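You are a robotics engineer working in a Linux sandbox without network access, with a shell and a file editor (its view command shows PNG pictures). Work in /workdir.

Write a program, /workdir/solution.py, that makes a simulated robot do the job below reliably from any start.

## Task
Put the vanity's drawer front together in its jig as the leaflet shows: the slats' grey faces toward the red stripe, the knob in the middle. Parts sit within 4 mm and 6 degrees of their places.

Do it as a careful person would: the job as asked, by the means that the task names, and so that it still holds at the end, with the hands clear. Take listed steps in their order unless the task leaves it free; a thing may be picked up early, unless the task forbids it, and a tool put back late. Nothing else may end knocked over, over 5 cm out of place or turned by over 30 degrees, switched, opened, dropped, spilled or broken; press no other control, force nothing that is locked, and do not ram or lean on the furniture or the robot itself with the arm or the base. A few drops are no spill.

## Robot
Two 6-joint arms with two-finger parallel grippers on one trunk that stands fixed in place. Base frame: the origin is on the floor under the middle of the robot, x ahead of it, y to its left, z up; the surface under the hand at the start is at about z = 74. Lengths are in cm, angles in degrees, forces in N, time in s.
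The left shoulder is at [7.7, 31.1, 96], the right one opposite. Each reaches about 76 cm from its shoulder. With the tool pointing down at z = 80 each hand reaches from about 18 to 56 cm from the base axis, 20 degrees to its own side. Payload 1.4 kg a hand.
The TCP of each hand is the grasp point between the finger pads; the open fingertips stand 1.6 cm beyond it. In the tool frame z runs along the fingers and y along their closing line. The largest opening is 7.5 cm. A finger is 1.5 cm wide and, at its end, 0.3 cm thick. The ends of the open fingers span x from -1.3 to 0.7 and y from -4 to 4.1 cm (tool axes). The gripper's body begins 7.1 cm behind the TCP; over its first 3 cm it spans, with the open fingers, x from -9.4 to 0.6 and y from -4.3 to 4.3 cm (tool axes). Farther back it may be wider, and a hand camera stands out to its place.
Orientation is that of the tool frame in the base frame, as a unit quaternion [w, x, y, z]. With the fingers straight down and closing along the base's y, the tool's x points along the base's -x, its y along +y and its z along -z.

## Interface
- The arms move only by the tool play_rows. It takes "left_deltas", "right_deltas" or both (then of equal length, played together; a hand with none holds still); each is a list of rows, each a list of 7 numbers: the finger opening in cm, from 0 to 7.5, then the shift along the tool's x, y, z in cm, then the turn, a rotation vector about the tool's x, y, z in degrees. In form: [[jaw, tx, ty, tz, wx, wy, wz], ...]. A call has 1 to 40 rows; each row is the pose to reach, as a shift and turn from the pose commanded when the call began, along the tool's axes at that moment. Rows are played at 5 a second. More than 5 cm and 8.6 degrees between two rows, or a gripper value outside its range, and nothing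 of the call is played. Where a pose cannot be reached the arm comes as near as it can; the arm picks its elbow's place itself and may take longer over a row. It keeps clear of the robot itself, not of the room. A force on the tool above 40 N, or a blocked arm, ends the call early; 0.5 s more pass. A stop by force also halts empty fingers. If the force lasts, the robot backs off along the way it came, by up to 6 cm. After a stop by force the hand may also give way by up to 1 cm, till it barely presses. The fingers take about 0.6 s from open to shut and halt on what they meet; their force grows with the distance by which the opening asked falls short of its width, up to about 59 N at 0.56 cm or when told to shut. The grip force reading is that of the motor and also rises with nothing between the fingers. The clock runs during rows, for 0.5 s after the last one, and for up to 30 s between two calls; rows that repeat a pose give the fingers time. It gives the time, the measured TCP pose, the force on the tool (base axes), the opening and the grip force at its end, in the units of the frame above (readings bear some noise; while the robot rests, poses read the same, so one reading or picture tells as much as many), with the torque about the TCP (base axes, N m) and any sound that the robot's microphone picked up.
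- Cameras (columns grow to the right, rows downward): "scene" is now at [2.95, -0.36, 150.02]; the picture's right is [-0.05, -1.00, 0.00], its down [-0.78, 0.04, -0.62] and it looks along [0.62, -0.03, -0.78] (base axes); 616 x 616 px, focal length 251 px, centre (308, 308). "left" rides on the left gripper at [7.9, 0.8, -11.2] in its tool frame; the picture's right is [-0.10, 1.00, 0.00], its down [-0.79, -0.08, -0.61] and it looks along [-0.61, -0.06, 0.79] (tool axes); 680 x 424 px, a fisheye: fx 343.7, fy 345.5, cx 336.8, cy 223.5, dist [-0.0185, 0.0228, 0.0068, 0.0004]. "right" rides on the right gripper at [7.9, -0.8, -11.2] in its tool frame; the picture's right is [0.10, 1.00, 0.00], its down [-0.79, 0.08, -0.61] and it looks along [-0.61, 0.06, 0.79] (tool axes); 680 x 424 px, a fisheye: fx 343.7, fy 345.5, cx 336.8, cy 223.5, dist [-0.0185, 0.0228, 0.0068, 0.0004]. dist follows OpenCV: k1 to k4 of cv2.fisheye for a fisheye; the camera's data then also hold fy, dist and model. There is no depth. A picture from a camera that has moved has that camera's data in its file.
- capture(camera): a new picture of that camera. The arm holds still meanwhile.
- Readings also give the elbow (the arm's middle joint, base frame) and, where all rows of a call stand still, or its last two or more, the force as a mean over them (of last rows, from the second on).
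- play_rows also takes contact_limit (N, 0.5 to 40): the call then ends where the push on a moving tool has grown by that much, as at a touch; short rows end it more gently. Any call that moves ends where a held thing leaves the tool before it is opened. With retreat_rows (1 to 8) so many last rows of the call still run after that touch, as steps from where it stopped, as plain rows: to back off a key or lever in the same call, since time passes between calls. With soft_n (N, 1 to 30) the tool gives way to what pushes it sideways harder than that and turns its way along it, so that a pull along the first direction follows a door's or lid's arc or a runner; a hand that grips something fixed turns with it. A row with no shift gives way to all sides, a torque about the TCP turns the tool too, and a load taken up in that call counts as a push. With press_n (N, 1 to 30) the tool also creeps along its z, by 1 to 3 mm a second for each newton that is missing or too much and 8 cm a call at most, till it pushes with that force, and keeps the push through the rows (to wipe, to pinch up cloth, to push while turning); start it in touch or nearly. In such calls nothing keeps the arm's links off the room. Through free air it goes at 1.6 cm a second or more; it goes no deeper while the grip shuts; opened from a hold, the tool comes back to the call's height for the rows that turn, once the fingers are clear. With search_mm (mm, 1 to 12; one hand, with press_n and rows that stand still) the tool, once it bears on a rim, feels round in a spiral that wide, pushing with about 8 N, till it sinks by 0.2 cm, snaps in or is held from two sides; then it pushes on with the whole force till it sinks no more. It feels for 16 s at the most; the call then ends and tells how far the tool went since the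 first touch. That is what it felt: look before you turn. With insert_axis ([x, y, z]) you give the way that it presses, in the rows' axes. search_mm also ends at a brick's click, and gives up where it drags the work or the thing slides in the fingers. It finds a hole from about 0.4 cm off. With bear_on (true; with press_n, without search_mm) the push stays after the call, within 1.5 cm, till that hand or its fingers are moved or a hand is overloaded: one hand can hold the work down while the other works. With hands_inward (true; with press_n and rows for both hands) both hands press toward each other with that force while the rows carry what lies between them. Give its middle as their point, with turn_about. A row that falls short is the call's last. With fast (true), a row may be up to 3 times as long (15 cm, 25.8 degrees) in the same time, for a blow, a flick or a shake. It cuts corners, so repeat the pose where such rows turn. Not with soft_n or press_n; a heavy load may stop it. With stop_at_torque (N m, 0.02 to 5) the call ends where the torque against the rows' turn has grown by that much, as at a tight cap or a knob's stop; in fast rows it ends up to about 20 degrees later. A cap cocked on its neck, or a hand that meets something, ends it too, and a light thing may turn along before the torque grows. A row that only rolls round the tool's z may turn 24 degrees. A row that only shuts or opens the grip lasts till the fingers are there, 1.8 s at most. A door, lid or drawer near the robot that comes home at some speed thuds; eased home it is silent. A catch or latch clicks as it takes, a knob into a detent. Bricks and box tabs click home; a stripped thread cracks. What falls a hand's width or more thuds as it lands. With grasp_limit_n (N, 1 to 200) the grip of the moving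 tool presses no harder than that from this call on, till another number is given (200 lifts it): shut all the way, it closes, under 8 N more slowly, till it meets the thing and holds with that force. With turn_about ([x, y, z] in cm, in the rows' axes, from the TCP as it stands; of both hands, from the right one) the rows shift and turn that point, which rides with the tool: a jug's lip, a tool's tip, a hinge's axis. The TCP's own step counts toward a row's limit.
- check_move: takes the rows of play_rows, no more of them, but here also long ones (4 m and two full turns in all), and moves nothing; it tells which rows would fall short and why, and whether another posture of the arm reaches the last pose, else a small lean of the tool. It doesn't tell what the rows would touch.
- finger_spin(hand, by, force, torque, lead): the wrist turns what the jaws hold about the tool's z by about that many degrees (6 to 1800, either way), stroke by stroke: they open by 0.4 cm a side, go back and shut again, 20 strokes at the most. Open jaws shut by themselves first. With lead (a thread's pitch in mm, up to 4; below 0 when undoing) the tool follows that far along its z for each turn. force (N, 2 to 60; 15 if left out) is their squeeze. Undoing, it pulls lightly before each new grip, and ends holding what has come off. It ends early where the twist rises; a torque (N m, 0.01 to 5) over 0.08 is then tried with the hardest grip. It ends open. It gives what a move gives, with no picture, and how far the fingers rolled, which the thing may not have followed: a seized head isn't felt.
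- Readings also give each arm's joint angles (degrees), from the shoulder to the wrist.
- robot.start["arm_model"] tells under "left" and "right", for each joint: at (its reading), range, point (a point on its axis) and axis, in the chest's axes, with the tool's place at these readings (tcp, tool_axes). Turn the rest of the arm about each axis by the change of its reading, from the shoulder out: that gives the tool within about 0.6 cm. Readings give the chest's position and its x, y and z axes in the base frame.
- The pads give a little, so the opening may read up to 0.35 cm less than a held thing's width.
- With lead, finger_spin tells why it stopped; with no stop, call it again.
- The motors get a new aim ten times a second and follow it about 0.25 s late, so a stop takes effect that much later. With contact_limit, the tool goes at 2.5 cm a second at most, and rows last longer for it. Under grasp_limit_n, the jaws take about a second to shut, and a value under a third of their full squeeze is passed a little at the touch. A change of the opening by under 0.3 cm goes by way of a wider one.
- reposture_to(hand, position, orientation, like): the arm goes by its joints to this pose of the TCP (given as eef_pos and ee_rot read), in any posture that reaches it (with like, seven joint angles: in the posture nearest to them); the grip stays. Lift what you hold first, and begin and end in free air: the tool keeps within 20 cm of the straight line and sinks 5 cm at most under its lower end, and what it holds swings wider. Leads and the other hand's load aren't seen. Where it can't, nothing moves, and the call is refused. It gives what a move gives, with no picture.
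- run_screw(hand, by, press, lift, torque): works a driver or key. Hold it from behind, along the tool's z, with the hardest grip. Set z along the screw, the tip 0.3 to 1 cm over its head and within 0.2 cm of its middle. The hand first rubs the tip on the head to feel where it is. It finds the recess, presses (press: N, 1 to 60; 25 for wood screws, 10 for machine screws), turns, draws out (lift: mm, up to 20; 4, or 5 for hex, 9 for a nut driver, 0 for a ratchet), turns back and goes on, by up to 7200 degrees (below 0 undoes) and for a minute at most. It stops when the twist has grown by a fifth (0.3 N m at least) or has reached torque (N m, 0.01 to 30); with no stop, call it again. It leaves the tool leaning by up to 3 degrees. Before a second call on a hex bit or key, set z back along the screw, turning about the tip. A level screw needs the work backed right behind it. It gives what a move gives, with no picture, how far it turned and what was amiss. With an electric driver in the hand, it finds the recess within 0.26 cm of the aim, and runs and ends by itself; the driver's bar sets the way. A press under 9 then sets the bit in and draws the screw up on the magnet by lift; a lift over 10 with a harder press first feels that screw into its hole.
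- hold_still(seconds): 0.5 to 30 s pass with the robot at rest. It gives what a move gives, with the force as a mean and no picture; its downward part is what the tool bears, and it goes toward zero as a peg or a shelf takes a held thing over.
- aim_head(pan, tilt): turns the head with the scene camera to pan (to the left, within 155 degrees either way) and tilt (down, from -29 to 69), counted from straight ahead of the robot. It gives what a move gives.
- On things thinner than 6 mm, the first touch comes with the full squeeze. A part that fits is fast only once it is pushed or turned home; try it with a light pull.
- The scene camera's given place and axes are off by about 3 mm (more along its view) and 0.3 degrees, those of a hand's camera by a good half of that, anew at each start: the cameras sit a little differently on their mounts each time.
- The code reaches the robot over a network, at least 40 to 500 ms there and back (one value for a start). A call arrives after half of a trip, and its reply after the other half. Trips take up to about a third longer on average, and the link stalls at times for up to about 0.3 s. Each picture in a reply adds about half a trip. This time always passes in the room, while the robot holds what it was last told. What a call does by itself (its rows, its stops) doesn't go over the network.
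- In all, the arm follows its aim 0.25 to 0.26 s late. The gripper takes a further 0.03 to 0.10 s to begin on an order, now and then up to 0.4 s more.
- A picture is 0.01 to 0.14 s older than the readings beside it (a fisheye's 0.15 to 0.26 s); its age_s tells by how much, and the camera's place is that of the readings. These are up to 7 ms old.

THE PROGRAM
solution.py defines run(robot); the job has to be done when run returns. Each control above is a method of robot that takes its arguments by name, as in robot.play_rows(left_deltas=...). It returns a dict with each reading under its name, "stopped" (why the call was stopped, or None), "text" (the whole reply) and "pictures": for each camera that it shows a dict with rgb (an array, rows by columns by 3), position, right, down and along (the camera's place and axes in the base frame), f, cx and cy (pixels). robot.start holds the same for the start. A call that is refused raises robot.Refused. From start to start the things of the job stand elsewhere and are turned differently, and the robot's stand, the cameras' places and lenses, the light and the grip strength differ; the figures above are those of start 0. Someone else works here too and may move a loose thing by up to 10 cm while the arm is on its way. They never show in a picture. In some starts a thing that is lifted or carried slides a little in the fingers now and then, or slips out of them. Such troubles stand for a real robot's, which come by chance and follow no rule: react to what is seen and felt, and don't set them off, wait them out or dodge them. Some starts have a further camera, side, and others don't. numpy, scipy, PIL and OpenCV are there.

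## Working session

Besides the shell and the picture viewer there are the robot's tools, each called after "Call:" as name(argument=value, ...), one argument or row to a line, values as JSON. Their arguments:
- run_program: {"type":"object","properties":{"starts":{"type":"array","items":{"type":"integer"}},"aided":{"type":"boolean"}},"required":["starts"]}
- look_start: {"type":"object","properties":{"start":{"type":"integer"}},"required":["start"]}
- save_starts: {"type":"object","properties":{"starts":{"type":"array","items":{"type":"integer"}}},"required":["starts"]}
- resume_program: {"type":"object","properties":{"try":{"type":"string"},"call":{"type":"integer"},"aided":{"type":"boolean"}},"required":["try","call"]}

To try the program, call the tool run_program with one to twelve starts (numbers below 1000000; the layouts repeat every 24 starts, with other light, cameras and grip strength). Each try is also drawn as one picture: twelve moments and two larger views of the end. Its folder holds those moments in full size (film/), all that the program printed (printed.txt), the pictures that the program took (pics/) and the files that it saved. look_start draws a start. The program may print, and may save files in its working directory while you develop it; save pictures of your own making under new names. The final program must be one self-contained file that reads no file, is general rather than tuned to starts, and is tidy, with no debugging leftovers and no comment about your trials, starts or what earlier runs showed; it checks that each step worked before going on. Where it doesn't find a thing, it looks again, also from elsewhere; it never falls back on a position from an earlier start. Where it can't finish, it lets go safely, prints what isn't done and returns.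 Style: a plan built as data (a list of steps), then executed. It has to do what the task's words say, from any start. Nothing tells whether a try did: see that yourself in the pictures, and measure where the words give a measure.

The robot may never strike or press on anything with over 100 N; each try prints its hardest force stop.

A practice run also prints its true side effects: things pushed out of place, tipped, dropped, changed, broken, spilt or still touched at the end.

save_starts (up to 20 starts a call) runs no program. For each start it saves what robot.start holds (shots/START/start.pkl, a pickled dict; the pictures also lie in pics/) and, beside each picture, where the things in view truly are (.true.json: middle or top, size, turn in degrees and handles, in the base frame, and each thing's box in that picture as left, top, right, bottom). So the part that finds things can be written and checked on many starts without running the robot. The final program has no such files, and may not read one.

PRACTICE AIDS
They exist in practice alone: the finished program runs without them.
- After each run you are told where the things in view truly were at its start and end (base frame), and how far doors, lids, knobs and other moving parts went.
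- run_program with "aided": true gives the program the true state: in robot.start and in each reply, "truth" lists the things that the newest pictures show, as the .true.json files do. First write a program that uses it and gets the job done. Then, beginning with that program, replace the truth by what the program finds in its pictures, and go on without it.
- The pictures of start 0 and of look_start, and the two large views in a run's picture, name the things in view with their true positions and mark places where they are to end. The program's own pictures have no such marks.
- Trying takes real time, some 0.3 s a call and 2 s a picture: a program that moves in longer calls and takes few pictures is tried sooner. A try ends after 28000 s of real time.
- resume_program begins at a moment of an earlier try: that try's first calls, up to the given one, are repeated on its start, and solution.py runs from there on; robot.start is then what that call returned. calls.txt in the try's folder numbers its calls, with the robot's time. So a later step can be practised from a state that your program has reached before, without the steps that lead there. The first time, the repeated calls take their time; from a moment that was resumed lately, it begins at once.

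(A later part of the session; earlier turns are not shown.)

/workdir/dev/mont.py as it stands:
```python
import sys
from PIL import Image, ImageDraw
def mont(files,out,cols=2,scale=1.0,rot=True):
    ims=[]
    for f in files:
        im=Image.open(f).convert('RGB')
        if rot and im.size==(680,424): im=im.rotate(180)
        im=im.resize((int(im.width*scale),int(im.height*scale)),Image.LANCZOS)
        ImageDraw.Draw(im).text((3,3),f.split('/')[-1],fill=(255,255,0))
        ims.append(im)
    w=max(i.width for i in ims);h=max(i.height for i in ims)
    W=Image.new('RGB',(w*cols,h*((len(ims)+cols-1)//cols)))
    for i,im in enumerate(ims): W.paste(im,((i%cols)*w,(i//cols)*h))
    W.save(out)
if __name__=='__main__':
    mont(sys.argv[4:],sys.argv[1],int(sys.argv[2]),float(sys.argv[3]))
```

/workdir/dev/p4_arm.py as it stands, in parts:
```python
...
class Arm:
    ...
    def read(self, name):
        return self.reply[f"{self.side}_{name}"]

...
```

Call:
run_program(
  starts=[13,24,28,34,36,42],
  aided=true,
)

```text
start 13: the program ran to its end; ended at 336 s after 150 calls; force stops 0; side effects: df knob is still touched; picture: runs/010_start13/film.png
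truly, at the start (base frame, cm): drawer stile middle [49.9, 21.0, 80.1], turned -109.0 degrees; plain slat middle [52.0, 27.1, 80.1], turned -109.0 degrees; plain slat middle [56.2, 39.1, 80.1], turned -109.0 degrees; knob slat middle [52.7, 33.8, 80.0], turned -109.0 degrees; plain slat middle [63.0, -21.2, 80.1], turned -109.0 degrees; plain slat middle [58.3, -34.4, 80.1], turned -109.0 degrees; drawer stile middle [60.6, -27.8, 80.1], turned -109.0 degrees; grooved rail middle [40.8, -39.3, 76.2], turned -123.0 degrees; slotted strip middle [53.0, 29.9, 75.3], turned -109.0 degrees; slotted strip middle [60.0, -29.7, 75.3], turned -109.0 degrees
truly, at the end (base frame, cm): drawer stile middle [48.0, 5.1, 83.0], turned -90.0 degrees; plain slat middle [48.0, 1.6, 82.9], turned -90.0 degrees; plain slat middle [48.0, -1.7, 82.9], turned -90.0 degrees; knob slat middle [46.8, -4.8, 85.2], turned -93.0 degrees; plain slat middle [48.0, -11.5, 82.9], turned -90.0 degrees; plain slat middle [48.0, -8.2, 82.9], turned -90.0 degrees; drawer stile middle [48.0, -15.0, 83.0], turned -90.0 degrees; grooved rail middle [40.8, -39.3, 76.2], turned -123.0 degrees; slotted strip middle [60.0, -29.7, 75.3], turned -109.0 degrees; leaflet middle [79.7, 4.7, 87.3], turned -88.0 degrees; slotted strip middle [52.9, 30.0, 75.3], turned -109.0 degrees
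Not done: the held knob slat could not be measured against the jig

start 24: the program ran to its end; ended at 345 s after 161 calls; force stops 0; side effects: df knob is still touched; picture: runs/010_start24/film.png
truly, at the start (base frame, cm): drawer stile middle [44.3, 16.9, 80.1], turned -107.0 degrees; plain slat middle [46.2, 23.2, 80.1], turned -107.0 degrees; plain slat middle [49.9, 35.3, 80.1], turned -107.0 degrees; knob slat middle [46.6, 29.8, 80.0], turned -107.0 degrees; plain slat middle [56.4, -17.4, 80.1], turned -103.0 degrees; plain slat middle [53.3, -31.1, 80.1], turned -103.0 degrees; drawer stile middle [54.9, -24.3, 80.1], turned -103.0 degrees; grooved rail middle [34.4, -25.2, 76.2], turned -91.0 degrees; slotted strip middle [47.1, 26.0, 75.3], turned -107.0 degrees; slotted strip middle [54.4, -26.2, 75.3], turned -103.0 degrees
truly, at the end (base frame, cm): drawer stile middle [48.0, 5.0, 83.0], turned -90.0 degrees; plain slat middle [48.0, 1.5, 82.9], turned -90.0 degrees; plain slat middle [48.1, -1.7, 82.9], turned -90.0 degrees; knob slat middle [46.6, -4.7, 84.9], turned -113.0 degrees; plain slat middle [48.1, -11.5, 82.9], turned -90.0 degrees; plain slat middle [48.1, -8.3, 82.9], turned -90.0 degrees; drawer stile middle [48.0, -15.0, 83.0], turned -90.0 degrees; grooved rail middle [34.4, -25.2, 76.2], turned -91.0 degrees; slotted strip middle [54.4, -26.2, 75.3], turned -103.0 degrees; leaflet middle [73.5, -14.2, 87.3], turned -91.0 degrees; slotted strip middle [47.0, 26.0, 75.3], turned -107.0 degrees
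Not done: the held knob slat could not be measured against the jig

start 28: the program ran to its end; ended at 386 s after 152 calls; force stops 0; side effects: df knob is still touched; picture: runs/010_start28/film.png
truly, at the start (base frame, cm): drawer stile middle [41.9, 18.9, 80.1], turned -102.0 degrees; plain slat middle [43.2, 25.3, 80.1], turned -102.0 degrees; plain slat middle [45.8, 37.7, 80.1], turned -102.0 degrees; knob slat middle [43.0, 32.0, 80.0], turned -102.0 degrees; plain slat middle [52.9, -31.5, 80.1], turned -62.0 degrees; plain slat middle [59.4, -44.0, 80.1], turned -62.0 degrees; drawer stile middle [56.1, -37.8, 80.1], turned -62.0 degrees; grooved rail middle [37.1, -31.0, 76.2], turned -66.0 degrees; slotted strip middle [43.8, 28.2, 75.3], turned -102.0 degrees; slotted strip middle [57.1, -39.5, 75.3], turned -62.0 degrees
truly, at the end (base frame, cm): drawer stile middle [48.0, 5.1, 83.0], turned -90.0 degrees; plain slat middle [48.0, 1.5, 82.9], turned -90.0 degrees; plain slat middle [48.0, -1.7, 82.9], turned -90.0 degrees; knob slat middle [46.7, -5.1, 85.6], turned -86.0 degrees; plain slat middle [48.0, -11.5, 82.9], turned -90.0 degrees; plain slat middle [48.0, -8.3, 82.9], turned -90.0 degrees; drawer stile middle [48.0, -15.0, 83.0], turned -90.0 degrees; grooved rail middle [37.1, -31.0, 76.2], turned -66.0 degrees; leaflet middle [74.2, 0.6, 87.3], turned -74.0 degrees; slotted strip middle [43.8, 28.2, 75.3], turned -102.0 degrees; slotted strip middle [57.0, -39.5, 75.3], turned -62.0 degrees
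Not done: the held knob slat could not be measured against the jig

start 34: the program ran to its end; ended at 347 s after 161 calls; force stops 0; side effects: df knob is still touched; picture: runs/010_start34/film.png
truly, at the start (base frame, cm): drawer stile middle [51.6, 14.9, 80.1], turned -97.0 degrees; plain slat middle [52.4, 21.4, 80.1], turned -97.0 degrees; plain slat middle [54.0, 34.0, 80.1], turned -97.0 degrees; knob slat middle [51.6, 28.0, 80.0], turned -97.0 degrees; plain slat middle [62.2, -15.8, 80.1], turned -114.0 degrees; plain slat middle [56.5, -28.6, 80.1], turned -114.0 degrees; drawer stile middle [59.4, -22.2, 80.1], turned -114.0 degrees; grooved rail middle [44.1, -28.4, 76.2], turned -79.0 degrees; slotted strip middle [52.8, 24.3, 75.3], turned -97.0 degrees
truly, at the end (base frame, cm): drawer stile middle [48.0, 5.0, 83.0], turned -90.0 degrees; plain slat middle [48.0, 1.5, 82.9], turned -90.0 degrees; plain slat middle [48.0, -1.7, 82.9], turned -90.0 degrees; knob slat middle [46.8, -4.8, 85.4], turned -93.0 degrees; plain slat middle [48.0, -11.5, 82.9], turned -90.0 degrees; plain slat middle [48.0, -8.3, 82.9], turned -90.0 degrees; drawer stile middle [48.0, -15.0, 83.0], turned -90.0 degrees; grooved rail middle [44.1, -28.4, 76.2], turned -79.0 degrees; slotted strip middle [58.5, -24.0, 75.3], turned -114.0 degrees; slotted strip middle [52.7, 24.3, 75.3], turned -97.0 degrees; leaflet middle [81.7, -1.7, 87.3], turned -95.0 degrees
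Not done: the held knob slat could not be measured against the jig

start 36: the program ran to its end; ended at 427 s after 174 calls; force stops 0; side effects: none; picture: runs/010_start36/film.png
truly, at the start (base frame, cm): drawer stile middle [51.9, 16.4, 80.1], turned -119.0 degrees; plain slat middle [55.0, 22.2, 80.1], turned -119.0 degrees; plain slat middle [61.1, 33.3, 80.1], turned -119.0 degrees; knob slat middle [56.8, 28.6, 80.0], turned -119.0 degrees; plain slat middle [55.1, -28.4, 80.1], turned -78.0 degrees; plain slat middle [58.1, -42.1, 80.1], turned -78.0 degrees; drawer stile middle [56.6, -35.3, 80.1], turned -78.0 degrees; grooved rail middle [36.0, -33.1, 76.2], turned -107.0 degrees; slotted strip middle [57.0, -37.2, 75.3], turned -78.0 degrees; slotted strip middle [56.5, 24.8, 75.3], turned -119.0 degrees
truly, at the end (base frame, cm): drawer stile middle [48.0, 5.0, 83.0], turned -90.0 degrees; plain slat middle [48.0, 1.5, 82.9], turned -90.0 degrees; plain slat middle [48.0, -1.7, 82.9], turned -90.0 degrees; knob slat middle [46.6, -5.1, 82.9], turned -90.0 degrees; plain slat middle [48.0, -11.5, 82.9], turned -90.0 degrees; plain slat middle [48.0, -8.3, 82.9], turned -90.0 degrees; drawer stile middle [48.0, -15.0, 83.0], turned -90.0 degrees; grooved rail middle [48.0, -4.9, 88.2], turned -90.0 degrees; slotted strip middle [57.0, -37.2, 75.3], turned -78.0 degrees; slotted strip middle [56.2, 24.9, 75.3], turned -119.0 degrees

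start 42: the program ran to its end; ended at 368 s after 163 calls; force stops 0; side effects: df knob is still touched; picture: runs/010_start42/film.png
truly, at the start (base frame, cm): drawer stile middle [61.1, 15.8, 80.1], turned -68.0 degrees; plain slat middle [58.6, 21.9, 80.1], turned -68.0 degrees; plain slat middle [53.9, 33.6, 80.1], turned -68.0 degrees; knob slat middle [54.7, 27.3, 80.0], turned -68.0 degrees; plain slat middle [52.1, -28.1, 80.1], turned -87.0 degrees; plain slat middle [52.7, -42.1, 80.1], turned -87.0 degrees; drawer stile middle [52.4, -35.1, 80.1], turned -87.0 degrees; grooved rail middle [41.6, -36.7, 76.2], turned -73.0 degrees; slotted strip middle [52.5, -37.1, 75.3], turned -87.0 degrees; slotted strip middle [57.5, 24.6, 75.3], turned -68.0 degrees
truly, at the end (base frame, cm): drawer stile middle [48.0, 5.1, 83.0], turned -90.0 degrees; plain slat middle [48.0, 1.6, 82.9], turned -90.0 degrees; plain slat middle [48.0, -1.6, 82.9], turned -90.0 degrees; knob slat middle [46.8, -4.7, 85.1], turned -95.0 degrees; plain slat middle [48.0, -11.5, 82.9], turned -90.0 degrees; plain slat middle [48.0, -8.3, 82.9], turned -90.0 degrees; drawer stile middle [48.0, -15.0, 83.0], turned -90.0 degrees; grooved rail middle [41.6, -36.7, 76.2], turned -73.0 degrees; leaflet middle [77.9, 2.9, 87.3], turned -91.0 degrees; slotted strip middle [52.5, -37.1, 75.3], turned -87.0 degrees; slotted strip middle [57.0, 24.7, 75.3], turned -68.0 degrees
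Not done: the held knob slat could not be measured against the jig
```

```bash
cd /workdir; for s in 24 13; do echo "#### $s"; awk '/do \[\(.knob/{f=1} f' runs/010_start$s/log.txt | sed -e 's/drsti[^|]*|\?//g; s/plsla[^|]*|\?//g; s/stile:[0-9.]* //g; s/ slat:\([0-9.]*\) slat:[0-9.]* slat:[0-9.]* slat:[0-9.]*//' | grep -v '^      tool' | tail -n +14 | cut -c1-190; done
```

```text
#### 24
  fit#46 r12 strip:0.97 knob slat:0.90
      strip [-0.01  0.3  -0.    0.   -0.    0.48]  at [ 47.34  26.83  74.     0.    -0.   -16.78]
      knob slat [-0.    0.01 -0.01  0.13 -0.45 -0.01]  at [ 48.31  30.13  80.07  -0.34  -3.47 -16.78]
 left go<pick n19 t277.8 at [45.94 30.9  80.13] err [0.07 0.03 0.11] F[0.1, 0.4, -0.1] w5.2 
 left grip<close_on n3 t279.1 at [45.94 30.82 80.12] err [ 0.07 -0.05  0.1 ] F[1.1, 0.3, -0.5] w2.82 
 left ease<pick n11 t282.0 at [45.76 30.82 82.88] err [-0.18  0.   -0.23] F[0.4, 1.1, -1.0] w2.82 held [ -0.08  35.2    8.81  -0.46  -2.8  -16.77] 
 left go<rise n28 t288.2 at [43.08 -5.06 94.6 ] err [-0.11  0.03 -0.02] F[0.5, -0.1, -0.2] w2.82 held [-2.61  0.03 20.4   0.17  0.17 -0.03] 
 right go<rise n24 t293.7 at [ 37.16 -21.11  98.93] err [ 0.03 -0.03 -0.07] F[-0.5, -0.4, 0.0] w7.49 
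   truth    knsla [43.8, -4.9, 93.9] y-1 t1 |   
   truth    knsla [43.8, -4.9, 93.9] y-1 t1 |   
  fit#47 r12 jig:0.97 knob slat:0.50
      knob slat [-0.15  0.03 -0.15 -1.7   0.67 -1.29]  in jig [-2.76  0.18 20.09 -1.58  0.54 -1.8 ]
  fit#48 r24 jig:0.97 knob slat:0.43
      knob slat [-0.1   0.06 -0.4  -2.49  0.87 -2.17]  in jig [-2.71  0.22 19.84 -2.37  0.73 -2.7 ]
== enter [9.8, (0, 0.12, 0)] 405s
 left go<line_up n14 t297.9 at [45.74 -5.26 93.89] err [-0.05  0.01 -0.09] F[-0.3, 0.9, -1.1] w2.82 held [-0.05  0.01 19.34 -0.04  0.07  0.11] 
   truth    knsla [46.4, -5.3, 93.5] y2 t2 |   
   truth    knsla [46.4, -5.3, 93.5] y2 t2 |   
  fit#49 r7 jig:0.97 knob slat:0.51
      knob slat [ 0.01 -0.06  0.01  0.38  0.36  0.01]  in jig [-0.1  -0.17 19.44  0.31  0.44 -0.01]
  fit#50 r24 jig:0.97 knob slat:0.46
      knob slat [-0.04 -0.14 -0.04  1.92 -0.71  0.02]  in jig [-0.15 -0.24 19.4   1.85 -0.65 -0.02]
 left go<line_up n13 t302.1 at [45.82 -5.18 93.69] err [-0.01 -0.07 -0.36] F[-0.6, 0.0, 0.4] w2.82 held [-0.02 -0.07 19.05  0.3   0.31 -0.12] 
   truth    knsla [46.5, -5.2, 93.1] y2 t1 |   
   truth    knsla [46.5, -5.2, 93.1] y2 t1 |   
  fit#51 r7 jig:0.97 knob slat:0.51
      knob slat [ 0.01  0.02  0.   -0.09 -0.04  0.01]  in jig [-0.03 -0.07 19.04  0.23  0.28 -0.15]
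  fit#52 r24 jig:0.97 knob slat:0.51
      knob slat [ 0.04  0.05  0.01 -0.77  0.48 -0.18]  in jig [-0.   -0.03 19.04 -0.43  0.79 -0.35]
 left ease<enter n16 t306.8 at [45.9  -5.26 92.39] err [ 0.12 -0.08  0.07] F[0.1, 1.3, -0.3] w2.82 held [ 0.12 -0.1  17.81 -0.12 -0.13 -0.34] 
== enter [1.8999999999999995, (0.12, 0, 0)] 424s
 left ease<line_up n18 t311.1 at [45.75 -5.14 86.14] err [-0.03  0.04  0.02] F[-1.9, 2.3, 0.9] w2.82 held [-0.03  0.04 11.55 -0.02  0.04 -0.04] 
   truth    knsla [46.6, -5.0, 85.7] y2 t1 |   
   truth    knsla [46.6, -5.0, 85.7] y2 t1 |   
  fit#53 r7 jig:0.94 knob slat:0.68
      knob slat [-0.   -0.05  0.16  0.44 -0.66  0.13]  in jig [ 0.09  0.01 11.74  0.55 -0.73  0.28]
 left ease<enter n17 t315.8 at [45.95 -5.15 85.01] err [ 0.16 -0.02  0.72] F[-1.5, 1.3, 1.7] w2.82 held [ 0.17 -0.02 10.57  0.17 -0.5  -0.03] 
 left ease<enter n17 t319.8 at [45.93 -5.24 85.01] err [ 0.14 -0.11  0.62] F[-1.1, 0.4, 1.2] w2.82 held [ 0.14 -0.12 10.58  0.28 -0.66 -0.23] 
 left ease<enter n17 t323.8 at [45.91 -5.27 85.  ] err [ 0.12 -0.14  0.61] F[0.2, -0.1, 1.5] w2.82 held [ 0.12 -0.16 10.56  0.16 -0.51 -0.54] 
 left ease<enter n9 t326.2 at [45.78 -5.11 85.79] err [-0.01  0.01 -0.2 ] F[0.3, -0.4, -0.9] w2.82 held [-0.01  0.01 11.32  0.24  0.17  0.01] 
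 left ease<line_up n6 t328.0 at [45.76 -5.12 85.94] err [-0.03  0.01 -0.05] F[0.0, -0.6, -0.1] w2.82 held [-0.03  0.01 11.48  0.15  0.01 -0.03] 
   truth    knsla [46.5, -5.0, 85.4] y2 t1 |   
   truth    knsla [46.5, -5.0, 85.4] y2 t1 |   
  fit#54 r7 jig:0.94 knob slat:0.52
      knob slat [-0.03 -0.05  0.06 -0.18  1.03  0.25]  in jig [-0.1  -0.05 11.5   0.03  1.08  0.25]
  fit#55 r24 jig:0.94 knob slat:0.42
      knob slat [-0.29 -0.25  0.04  4.24 -2.66  6.88]  in jig [-0.35 -0.25 11.48  4.47 -2.64  6.9 ]
 left ease<line_up n16 t332.8 at [46.05 -4.62 86.  ] err [-0.09 -0.02 -0.02] F[-0.9, -0.1, -0.4] w2.82 held [-0.09 -0.03 11.51  0.38 -0.05 -0.22] 
   truth    knsla [46.7, -4.7, 85.4] y-5 t6 |   
   truth    knsla [46.7, -4.7, 85.4] y-5 t6 |   
  fit#56 r7 jig:0.97 knob slat:0.49
      knob slat [ 0.02  0.03  0.02 -0.98  2.02  0.02]  in jig [-0.12 -0.03 11.49 -0.64  2.19 -0.17]
  fit#57 r24 jig:0.96 knob slat:0.45
      knob slat [-0.69 -0.18  0.44  3.28  2.87 15.75]  in jig [-0.82 -0.25 11.91  3.65  3.05 15.57]
 left ease<line_up n26 t339.7 at [46.34 -4.1  85.48] err [-0.72 -0.01  0.01] F[-3.4, 1.3, 1.6] w2.82 held [-0.74 -0.03 11.51  0.55  0.8  -0.69] 
   truth    knsla [46.8, -4.5, 85.0] y-22 t7 |   
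   truth    knsla [46.8, -4.5, 85.0] y-22 t7 |   
  fit#58 r7 jig:0.96 knob slat:0.37
      knob slat [ 0.06 -0.09 -0.    1.16  2.62  0.3 ]  in jig [-0.83 -0.14 11.48  1.61  3.57 -0.83]
  fit#59 r24 jig:0.96 knob slat:0.52
      knob slat [0.01 0.22 0.05 5.07 5.18 0.75]  in jig [-0.88  0.17 11.54  5.53  6.07 -0.43]
 left ease<line_up n15 t344.4 at [45.97 -4.24 85.35] err [-1.11  0.07  0.1 ] F[-4.5, 2.1, 3.7] w2.82 held [-1.12  0.04 11.59  1.37  1.62 -1.13] 
   truth    knsla [46.6, -4.6, 84.9] y-23 t9 |   
   truth    knsla [46.6, -4.7, 84.9] y-23 t9 |   
  fit#60 r7 jig:0.94 knob slat:0.12
      knob slat [ 0.04  0.06  0.01  0.63  1.33 -0.12]  in jig [-1.13  0.07 11.64  2.09  3.08 -1.1 ]
  fit#61 r24 jig:0.93 knob slat:0.18
      knob slat [-0.22  0.18  0.3   2.73  0.59 -2.39]  in jig [-1.38  0.18 11.94  4.16  2.4  -3.34]
!! TROUBLE in enter the held knob slat could not be measured against the jig
!! TROUBLE in do the held knob slat could not be measured against the jig
#### 13
  fit#49 r12 strip:0.98 knob slat:0.76
      strip [-0.08  0.25 -0.    0.   -0.    0.34]  at [ 52.48  31.07  74.     0.    -0.   -19.26]
      knob slat [-0.   -0.02 -0.01  0.09 -0.17  0.  ]  at [ 53.59  34.31  80.07  -0.41  -3.24 -19.25]
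 left go<pick n19 t300.6 at [51.18 35.16 80.07] err [-0.    0.01  0.04] F[0.4, -0.3, 0.5] w5.21 
 left grip<close_on n3 t302.1 at [51.18 35.14 80.06] err [-0.   -0.01  0.03] F[0.2, -0.5, 0.6] w2.76 
 left ease<pick n11 t304.9 at [51.09 35.19 82.79] err [-0.09  0.04 -0.27] F[0.2, -0.7, -1.2] w2.76 held [  5.69  39.12   8.78  -0.52  -2.72 -18.9 ] 
 left go<rise n29 t311.5 at [42.56 -4.65 94.28] err [-0.08  0.09 -0.28] F[0.1, -0.8, -0.6] w2.76 held [-2.59  0.09 20.13  0.43  0.43  0.01] 
 right go<rise n24 t317.0 at [ 36.57 -20.75  98.99] err [-0.07 -0.03 -0.01] F[-0.1, 0.3, 0.0] w7.48 
   truth    knsla [43.7, -4.8, 93.6] y0 t1 |   
   truth    knsla [43.7, -4.8, 93.6] y0 t1 |   
  fit#50 r12 jig:0.95 knob slat:0.59
      knob slat [-0.25  0.02 -0.2  -0.06 -1.03 -1.76]  in jig [-2.8  -0.06 19.49  0.85 -0.86 -1.82]
  fit#51 r24 jig:0.95 knob slat:0.65
      knob slat [-0.26 -0.   -0.21  0.3  -1.25 -2.4 ]  in jig [-2.81 -0.08 19.48  1.22 -1.08 -2.46]
== enter [9.8, (0, 0.12, 0)] 428s
 left go<line_up n14 t321.7 at [45.33 -4.78 93.67] err [-0.09  0.06 -0.15] F[-0.9, 0.4, 0.1] w2.76 held [-0.09  0.05 19.27  0.26  0.24 -0.18] 
   truth    knsla [46.4, -4.9, 93.5] y2 t2 |   
   truth    knsla [46.4, -4.9, 93.5] y2 t2 |   
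  fit#52 r7 jig:0.96 knob slat:0.70
      knob slat [-0.    0.02  0.02 -0.17  0.39 -0.02]  in jig [-0.14 -0.04 19.35  0.09  0.66 -0.26]
 left ease<enter n16 t326.5 at [45.41 -4.97 92.42] err [-0.01 -0.11  0.33] F[-0.4, -0.1, -0.1] w2.76 held [-0.01 -0.11 18.06 -0.32 -0.09 -0.1 ] 
== enter [1.8999999999999995, (0.12, 0, 0)] 439s
 left ease<line_up n18 t330.9 at [45.48 -4.89 86.15] err [ 0.06 -0.03  0.26] F[0.2, -1.3, -1.0] w2.76 held [ 0.06 -0.03 11.79 -0.11 -0.07  0.  ] 
   truth    knsla [46.7, -4.8, 86.0] y2 t2 |   
   truth    knsla [46.7, -4.8, 86.0] y2 t2 |   
  fit#53 r7 jig:0.96 knob slat:0.32
      knob slat [ 0.04  0.03  0.01 -0.57  1.49  0.18]  in jig [ 0.2   0.13 11.89 -0.86  1.46 -0.04]
  fit#54 r24 jig:0.96 knob slat:0.54
      knob slat [-0.35 -0.07  0.23  0.38  3.5   4.92]  in jig [-0.19  0.05 12.1   0.06  3.49  4.64]
 left ease<line_up n13 t335.4 at [45.73 -4.58 85.41] err [-0.04  0.04 -0.14] F[0.9, -0.8, 0.3] w2.76 held [-0.04  0.04 11.38  0.14  0.24 -0.08] 
   truth    knsla [46.8, -4.8, 85.2] y-3 t2 |   
   truth    knsla [46.8, -4.8, 85.2] y-3 t2 |   
  fit#55 r7 jig:0.96 knob slat:0.17
      knob slat [ 0.04 -0.04 -0.03  0.45 -1.34  0.17]  in jig [-0.04 -0.02 11.31  0.58 -1.06 -0.14]
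  fit#56 r24 jig:0.96 knob slat:0.22
      knob slat [ 0.29 -0.06 -0.25 -0.13 -2.72 -3.17]  in jig [ 0.2  -0.03 11.1  -0.03 -2.44 -3.53]
!! TROUBLE in enter the held knob slat could not be measured against the jig
!! TROUBLE in do the held knob slat could not be measured against the jig
```

```bash
cd /workdir; r=runs/010_start24; python3 dev/mont.py v/a.png 2 0.9 $r/fit_047a.jpg $r/fit_047b.jpg $r/fit_051a.jpg $r/fit_051b.jpg $r/fit_053a.jpg $r/fit_053b.jpg
```

```text
(no output)
```

View /workdir/v/a.png

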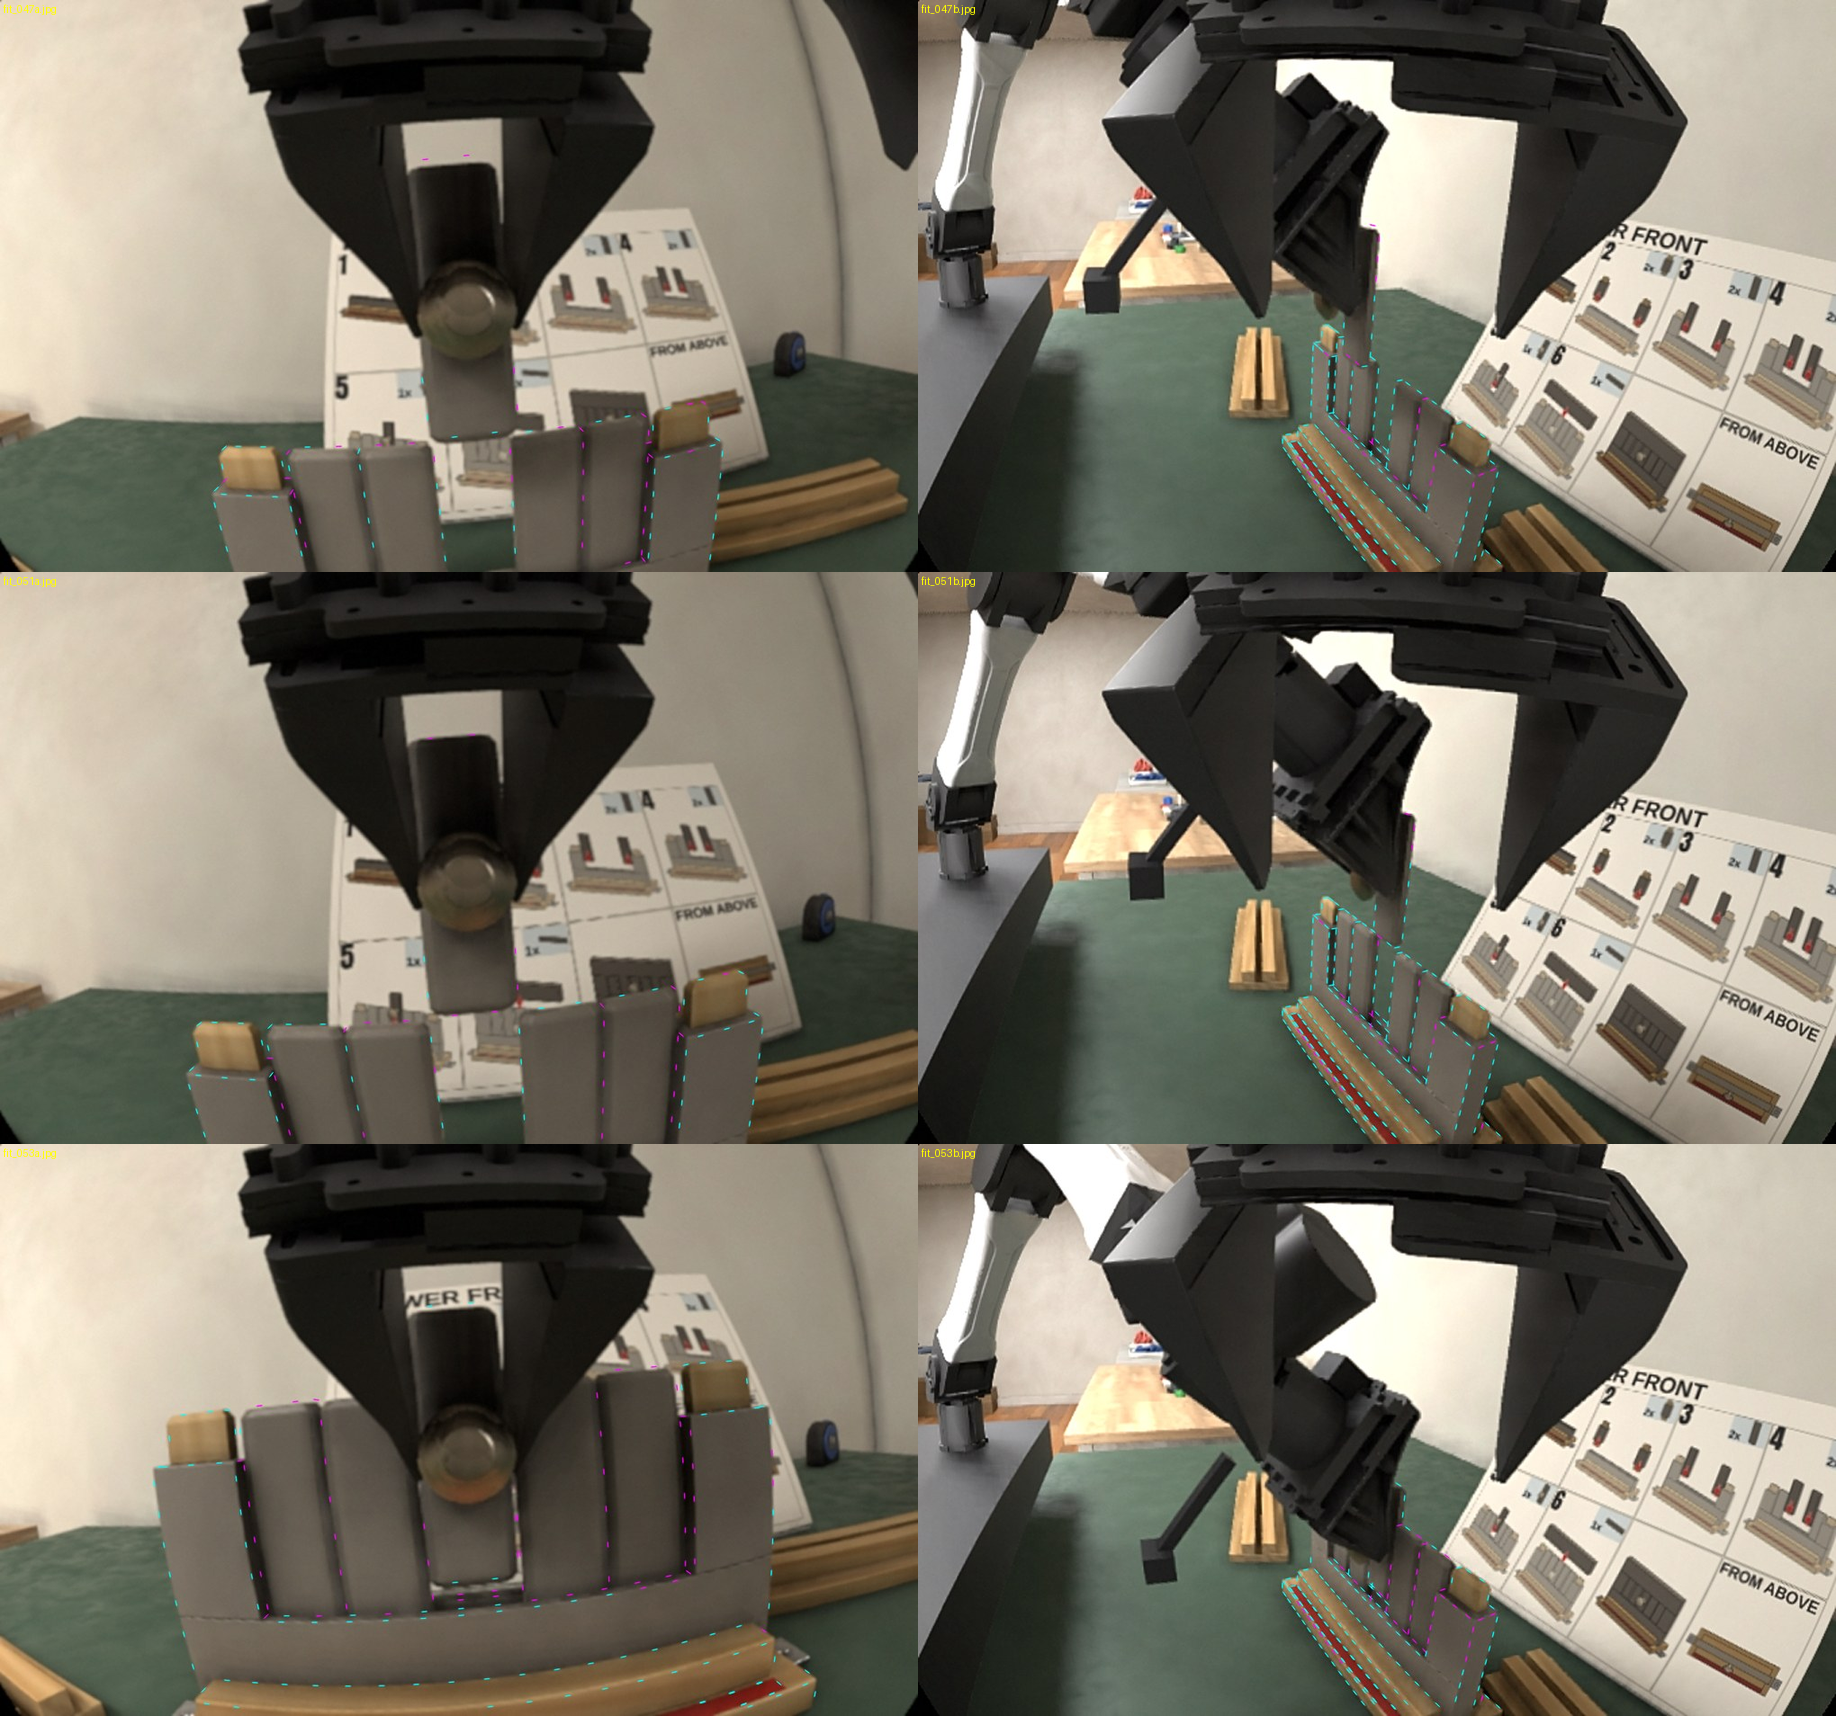

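```bash
cd /workdir; cat > dev/scan.py <<'E'
import sys,re,glob,numpy as np
for d in sorted(glob.glob(sys.argv[1])):
    L=open(d+'/log.txt').read().splitlines(); step='';out=[];fit='';ent={}
    for l in L:
        if l.startswith('== do'): step=re.search(r"\(\'(.*?)\', \'(.*?)\', (.*?)\)",l); step=f'{step[1]}{step[3]}'
        m=re.match(r'  fit#(\d+) r(\d+) (.*)',l)
        if m:
            fit=m[1]
            if m[2]=='24' and 'jig' in m[3] and len(m[3].split())>1 and 'knob' not in step: out.append(f'{step} wide#{fit} {m[3].split()[-1]}')
        m=re.match(r'      ([a-z ]+) \[(.*?)\]\s+(in jig|at) ',l)
        if m and step:
            v=np.array(m[2].split(),float)
            lim=(0.25,1.8) if m[3]=='in jig' else (1.2,4.5)
            if (np.abs(v[:3]).max()>lim[0] or np.abs(v[3:]).max()>lim[1]) and ('knob' not in step or len(sys.argv)>2): out.append(f'{step} #{fit} {m[1]} {v}')
        if 'ease<enter' in l: ent[step]=ent.get(step,0)+1
        if 'TROUBLE' in l or 'TEXT' in l: out.append(step+' '+l[:150])
    print(d,{k:v for k,v in ent.items() if v>(2 if 'knob' in k else 1)})
    for o in out: print('   ',o)
E
python3 dev/scan.py 'runs/01*'
```

```text
runs/010_start13 {}
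    slat3.27 #40 slat [ 0.   -0.28 -0.07  0.26  0.22  0.  ]
    slat-3.27 #46 slat [ 0.    0.43 -0.06 -0.39  0.19 -0.01]
    knob slat0.0 !! TROUBLE in enter the held knob slat could not be measured against the jig
    knob slat0.0 !! TROUBLE in do the held knob slat could not be measured against the jig
runs/010_start24 {'knob slat0.0': 5}
    slat3.27 #35 slat [ 0.11  0.01 -0.12  0.24 -1.85 -0.02]
    knob slat0.0 !! TROUBLE in enter the held knob slat could not be measured against the jig
    knob slat0.0 !! TROUBLE in do the held knob slat could not be measured against the jig
runs/010_start28 {}
    knob slat0.0 !! TROUBLE in enter the held knob slat could not be measured against the jig
    knob slat0.0 !! TROUBLE in do the held knob slat could not be measured against the jig
runs/010_start34 {'knob slat0.0': 5}
    stile10.01 #9 stile [ 0.02  0.14 -0.3  -0.03  1.27  0.01]
    stile10.01 wide#10 stile:0.94
    stile10.01 #10 stile [ 0.28  0.14 -1.4   0.58 -6.74 -0.38]
    slat3.27 #32 strip [-0.03  0.01 -0.    0.   -0.   -5.53]
    knob slat0.0 !! TROUBLE in enter the held knob slat could not be measured against the jig
    knob slat0.0 !! TROUBLE in do the held knob slat could not be measured against the jig
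runs/010_start36 {}
    stile10.01 #9 stile [ 0.01  0.06 -0.27  0.32 -1.69  0.02]
    slat6.5 #29 slat [ 0.18  0.02  0.07  0.06 -2.08  0.01]
runs/010_start42 {}
    slat-6.5 #24 slat [ 0.19 -0.01  0.09  0.22 -2.34 -0.  ]
    slat-3.27 #45 slat [ 0.24  0.07  0.18  0.23 -2.54 -0.06]
    knob slat0.0 !! TROUBLE in enter the held knob slat could not be measured against the jig
    knob slat0.0 !! TROUBLE in do the held knob slat could not be measured against the jig
```

```bash
cd /workdir; for s in 36; do echo "#### $s"; awk '/do \[\(.top/{f=1} f' runs/010_start$s/log.txt | sed -e 's/drsti[^|]*|\?//g; s/plsla[^|]*|\?//g; s/stile:[0-9.]* //g; s/ slat:\([0-9.]*\) slat:[0-9.]* slat:[0-9.]* slat:[0-9.]*//' | cut -c1-190; done; for s in 28 34 36 42; do echo "## $s"; awk '/do \[\(.knob/{f=1} /do \[\(.top/{f=0} f' runs/010_start$s/log.txt | grep -E 'knsla|ease<enter|fit#' | sed -e 's/.*\(knsla[^|]*\).*/\1/; s/.*err/err/; s/.*fit#\([0-9]*\).*knob slat/#\1/' | uniq | head -24 | tr '\n' ';' ; echo; done
```

```text
#### 36
== do [('top rail', 'right', 0.0)] 475s
 left go<rise n17 t367.5 at [29.01 42.15 99.1 ] err [0.01 0.15 0.1 ] F[-0.5, -1.0, -2.0] w7.5 
== pick_rail [] 478s
 right go<rise n19 t372.3 at [ 34.89 -36.14  89.28] err [0.   0.05 0.03] F[0.4, -0.4, 1.0] w4.98 
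   truth    knsla [46.5, -5.1, 82.9] y0 t1 |   
  fit#53 r12 top rail:0.97
      tool [ 0.18 -0.02  0.52  0.11  0.06 -0.04] 
      top rail [-0.44 -0.79  0.    0.    0.    0.13]  at [ 35.09 -33.94  76.25   0.     0.   -16.32]
 right go<pick_rail n20 t378.4 at [ 35.13 -33.99  77.32] err [ 0.04 -0.05  0.07] F[-0.8, 0.1, 0.2] w4.98 
 right grip<close_on n3 t379.8 at [ 35.09 -33.99  77.3 ] err [ 0.   -0.05  0.05] F[-0.3, 0.5, 0.7] w1.95 
 right ease<pick_rail n9 t382.4 at [ 34.78 -33.94  78.97] err [-0.31  0.04 -0.33] F[0.0, 0.1, -1.7] w1.92 held [-13.04 -28.57   3.92  -0.18   0.69 -16.62] 
 right go<rise n16 t386.7 at [46.64 -7.51 93.61] err [-0.08 -0.17 -0.23] F[-1.9, -1.5, -0.9] w1.92 held [-1.09 -2.17 18.55 -0.    0.45 -0.07] 
 left go<rise n26 t392.8 at [35.72  0.67 94.18] err [0.03 0.01 0.18] F[-0.5, 0.4, -0.1] w7.5 
   truth    knsla [46.5, -5.1, 82.9] y0 t1 |    grrai [46.8, -6.7, 92.6] y0 t1
   truth    knsla [46.5, -5.1, 82.9] y0 t1 |    grrai [46.8, -6.7, 92.6] y0 t1
  fit#54 r12 jig:0.94 top rail:0.88 knob slat:0.13
      tool [ 0.02 -0.09 -0.18 -0.72  0.41  0.22] 
      tool [ 0.03 -0.13 -0.19 -0.    0.12  0.03] 
      top rail [ 0.08  0.23 -0.14 -0.19 -0.05  0.18]  in jig [-0.93 -2.04 18.56 -0.61  1.15  0.2 ]
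== enter [1.8999999999999995, (0.2, 0.05, 0)] 505s
 right go<line_up n14 t397.9 at [47.51 -5.67 91.54] err [-0.12 -0.11 -0.44] F[-1.5, 0.3, -1.5] w1.92 held [-0.14 -0.11 16.34 -0.35  0.66 -0.07] 
   truth    knsla [46.5, -5.1, 82.9] y0 t1 |    grrai [47.5, -4.7, 90.4] y0 t1
   truth    knsla [46.5, -5.1, 82.9] y0 t1 |    grrai [47.5, -4.7, 90.4] y0 t1
  fit#55 r7 jig:0.98 top rail:0.97 knob slat:0.21
      tool [-0.05  0.09 -0.01 -0.13  0.02  0.08] 
      tool [-0.    0.    0.03  0.   -0.02 -0.03] 
      top rail [-0.03  0.21 -0.1   0.12 -0.03 -0.05]  in jig [-0.26  0.14 16.27 -0.25  0.78 -0.14]
 right go<line_up n13 t402.6 at [47.54 -5.9  91.87] err [-0.13 -0.12 -0.21] F[0.1, -0.1, -1.4] w1.92 held [-0.14 -0.13 16.57 -0.4   0.44 -0.04] 
   truth    knsla [46.5, -5.1, 82.9] y0 t1 |    grrai [47.6, -5.0, 90.7] y0 t1
   truth    knsla [46.5, -5.1, 82.9] y0 t1 |    grrai [47.6, -5.0, 90.7] y0 t1
  fit#56 r7 jig:0.98 top rail:0.97 knob slat:0.34
      tool [-0.01 -0.   -0.04 -0.01  0.07  0.03] 
      tool [ 0.    0.    0.02  0.01 -0.04  0.  ] 
      top rail [-0.02  0.07 -0.08  0.28 -0.05 -0.07]  in jig [-0.16 -0.07 16.54 -0.19  0.41 -0.14]
 right ease<enter n15 t407.8 at [47.71 -5.9  90.13] err [ 0.01 -0.06 -0.32] F[0.2, 0.7, -1.3] w1.92 held [ 0.01 -0.06 14.75 -0.17  0.18  0.23] 
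 right ease<seat n13 t411.2 at [47.77 -5.78 89.45] err [0.08 0.07 0.69] F[0.9, -0.7, 2.9] w1.92 held [ 0.09  0.08 14.08  0.66 -0.27 -0.04] 
== release [('top rail', 'right', 0.0), 2.0] 533s
 right grip<release n3 t412.8 at [47.76 -5.8  89.42] err [0.07 0.04 0.66] F[0.6, -0.1, 1.3] w3.95 
 right ease<put_rail n11 t415.9 at [47.81 -5.74 93.49] err [0.05 0.05 0.07] F[-1.2, 0.0, -0.5] w3.95 
 right go<rise n19 t420.6 at [ 29.16 -41.98  98.91] err [ 0.16  0.02 -0.09] F[-0.2, 1.1, 0.5] w3.95 
== check [0.0] 541s
 left go<rise n4 t422.2 at [38.73 -5.24 94.28] err [0.02 0.08 0.28] F[-0.3, 1.2, -0.7] w7.5 
   truth    knsla [46.6, -5.1, 82.9] y0 t0 |    grrai [48.0, -4.9, 88.2] y0 t0
  fit#57 r12 jig:0.98 top rail:0.84 knob slat:0.28
      tool [-0.1   0.11  0.1  -0.04 -0.11 -0.13] 
      top rail [-0.    0.04  0.08 -0.02 -0.57 -0.02]  in jig [-0.    0.04 14.26 -0.02 -0.57 -0.02]
 left go<rise n17 t427.2 at [29.02 42.09 99.05] err [0.02 0.09 0.05] F[-1.0, -1.4, -1.3] w7.5 
## 28
  fit#45 r12 strip:0.93;#46:0.85;#47:0.66;knsla [44.0, -5.0, 93.8] y-1 t1 ;#48:0.69;knsla [46.6, -4.9, 93.3] y1 t2 ;#49:0.64;#50:0.73;knsla [46.6, -4.9, 93.9] y4 t3 ;#51:0.59;#52:0.71;knsla [46.6, -5.0, 93.2] y3 t1 ;#53:0.59;#54:0.49;knsla [46.5, -5.2, 93.5] y5 t1 ;#55:0.60;#56:0.63;err [-0.01  0.05 -0.25] F[0.2, -1.2, -0.2] w2.78 held [-0.01  0.05 17.47  0.15  0.22 -0.11] ;knsla [46.7, -5.1, 85.6] y4 t1 ;#57:0.18;#58:0.18;
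## 34
  fit#44 r12 strip:0.93;#45:0.85;#46:0.66;knsla [43.6, -5.0, 94.0] y-1 t0 ;#47:0.48;#48:0.45;knsla [46.5, -5.1, 93.3] y3 t1 ;#49:0.58;#50:0.56;knsla [46.5, -5.1, 93.2] y2 t1 ;#51:0.54;#52:0.54;err [-0.06 -0.03  0.  ] F[-0.6, -0.6, -0.3] w2.76 held [-0.06 -0.03 17.73  0.1  -0.01 -0.  ] ;knsla [46.7, -5.1, 85.7] y2 t1 ;#53:0.51;#54:0.43;knsla [46.2, -4.8, 85.8] y-2 t6 ;#55:0.39;#56:0.59;knsla [46.4, -5.0, 85.4] y-3 t1 ;#57:0.43;#58:0.50;knsla [46.5, -4.9, 85.8] y-3 t2 ;#59:0.70;
## 36
  fit#44 r12 strip:0.93;#45:0.93;#46:0.92;knsla [44.0, -4.8, 93.9] y-1 t1 ;#47:0.71;knsla [46.6, -4.8, 93.4] y1 t2 ;#48:0.71;err [-0.01  0.04 -0.07] F[-0.7, 0.5, -0.5] w2.8 held [-0.02  0.04 17.64  0.07  0.46 -0.09] ;knsla [46.6, -4.9, 85.7] y1 t2 ;#49:0.64;#50:0.69;knsla [46.6, -4.9, 85.6] y-1 t2 ;#51:0.67;err [ 0.12 -0.06  0.24] F[0.1, -0.8, 0.1] w2.8 held [ 0.12 -0.05 10.07 -0.15 -0.13  0.19] ;knsla [46.5, -5.1, 82.9] y0 t1 ;#52:0.88;
## 42
  fit#49 r12 strip:0.93;#50:0.14;#51:0.76;knsla [43.5, -5.0, 93.8] y-1 t2 ;#52:0.61;#53:0.61;knsla [46.4, -5.0, 93.4] y1 t1 ;#54:0.52;#55:0.54;knsla [46.5, -4.9, 93.3] y-1 t1 ;#56:0.61;#57:0.61;knsla [46.6, -4.9, 93.6] y1 t1 ;#58:0.49;#59:0.49;err [ 0.01  0.   -0.12] F[-0.2, 1.1, -0.8] w2.8 held [ 0.01  0.   17.62  0.05 -0.1   0.02] ;knsla [46.7, -5.0, 85.7] y2 t1 ;#60:0.44;#61:0.64;knsla [46.8, -4.9, 85.1] y-3 t2 ;#62:0.48;#63:0.59;knsla [46.8, -4.7, 85.1] y-5 t2 ;#64:0.17;
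```

```bash
cd /workdir; r=runs/010_start13; python3 dev/mont.py v/a.png 2 0.9 $r/fit_040a.jpg $r/fit_046a.jpg runs/010_start36/fit_057a.jpg runs/010_start36/fit_056b.jpg; grep -B3 -A3 -E 'fit#(40|46) ' $r/log.txt | cut -c1-260
```

```text
== check [3.27] 340s
 left go<rise n5 t238.5 at [38.85 -2.84 93.76] err [ 0.15  0.25 -0.24] F[2.5, -2.3, 0.5] w7.47 
   truth drsti [48.0, 5.1, 83.0] y0 t0 | plsla [48.0, 1.5, 82.9] y0 t0 | plsla [48.0, -2.0, 82.9] y0 t0 | plsla [48.0, -11.5, 82.9] y0 t0 | drsti [48.0, -15.0, 83.0] y0 t0
  fit#40 r12 jig:0.99 stile:0.92 stile:0.87 slat:0.67 slat:0.80 slat:0.93
      tool [ 0.08  0.22  0.19 -0.33  0.41 -0.08] 
      slat [ 0.   -0.28 -0.07  0.26  0.22  0.  ]  in jig [0.   2.99 8.86 0.26 0.22 0.  ]
== do [('slat', 'right', -3.27)] 342s
--
== check [-3.27] 391s
 right go<rise n5 t284.8 at [38.66 -6.55 93.88] err [-0.02 -0.18 -0.12] F[0.1, 0.6, -0.1] w7.48 
   truth drsti [48.0, 5.1, 83.0] y0 t0 | plsla [48.0, 1.5, 82.9] y0 t0 | plsla [48.0, -2.0, 82.9] y0 t0 | plsla [48.0, -11.5, 82.9] y0 t0 | plsla [48.0, -7.9, 82.9] y0 t0 | drsti [48.0, -15.0, 83.0] y0 t0
  fit#46 r12 jig:0.97 stile:0.91 stile:0.69 slat:0.84 slat:0.62 slat:0.67 slat:0.93
      tool [ 0.06 -0.16  0.2   0.48  0.35  0.17] 
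      slat [ 0.    0.43 -0.06 -0.39  0.19 -0.01]  in jig [ 0.   -2.84  8.87 -0.39  0.19 -0.01]
== do [('knob slat', 'left', 0.0)] 394s
```

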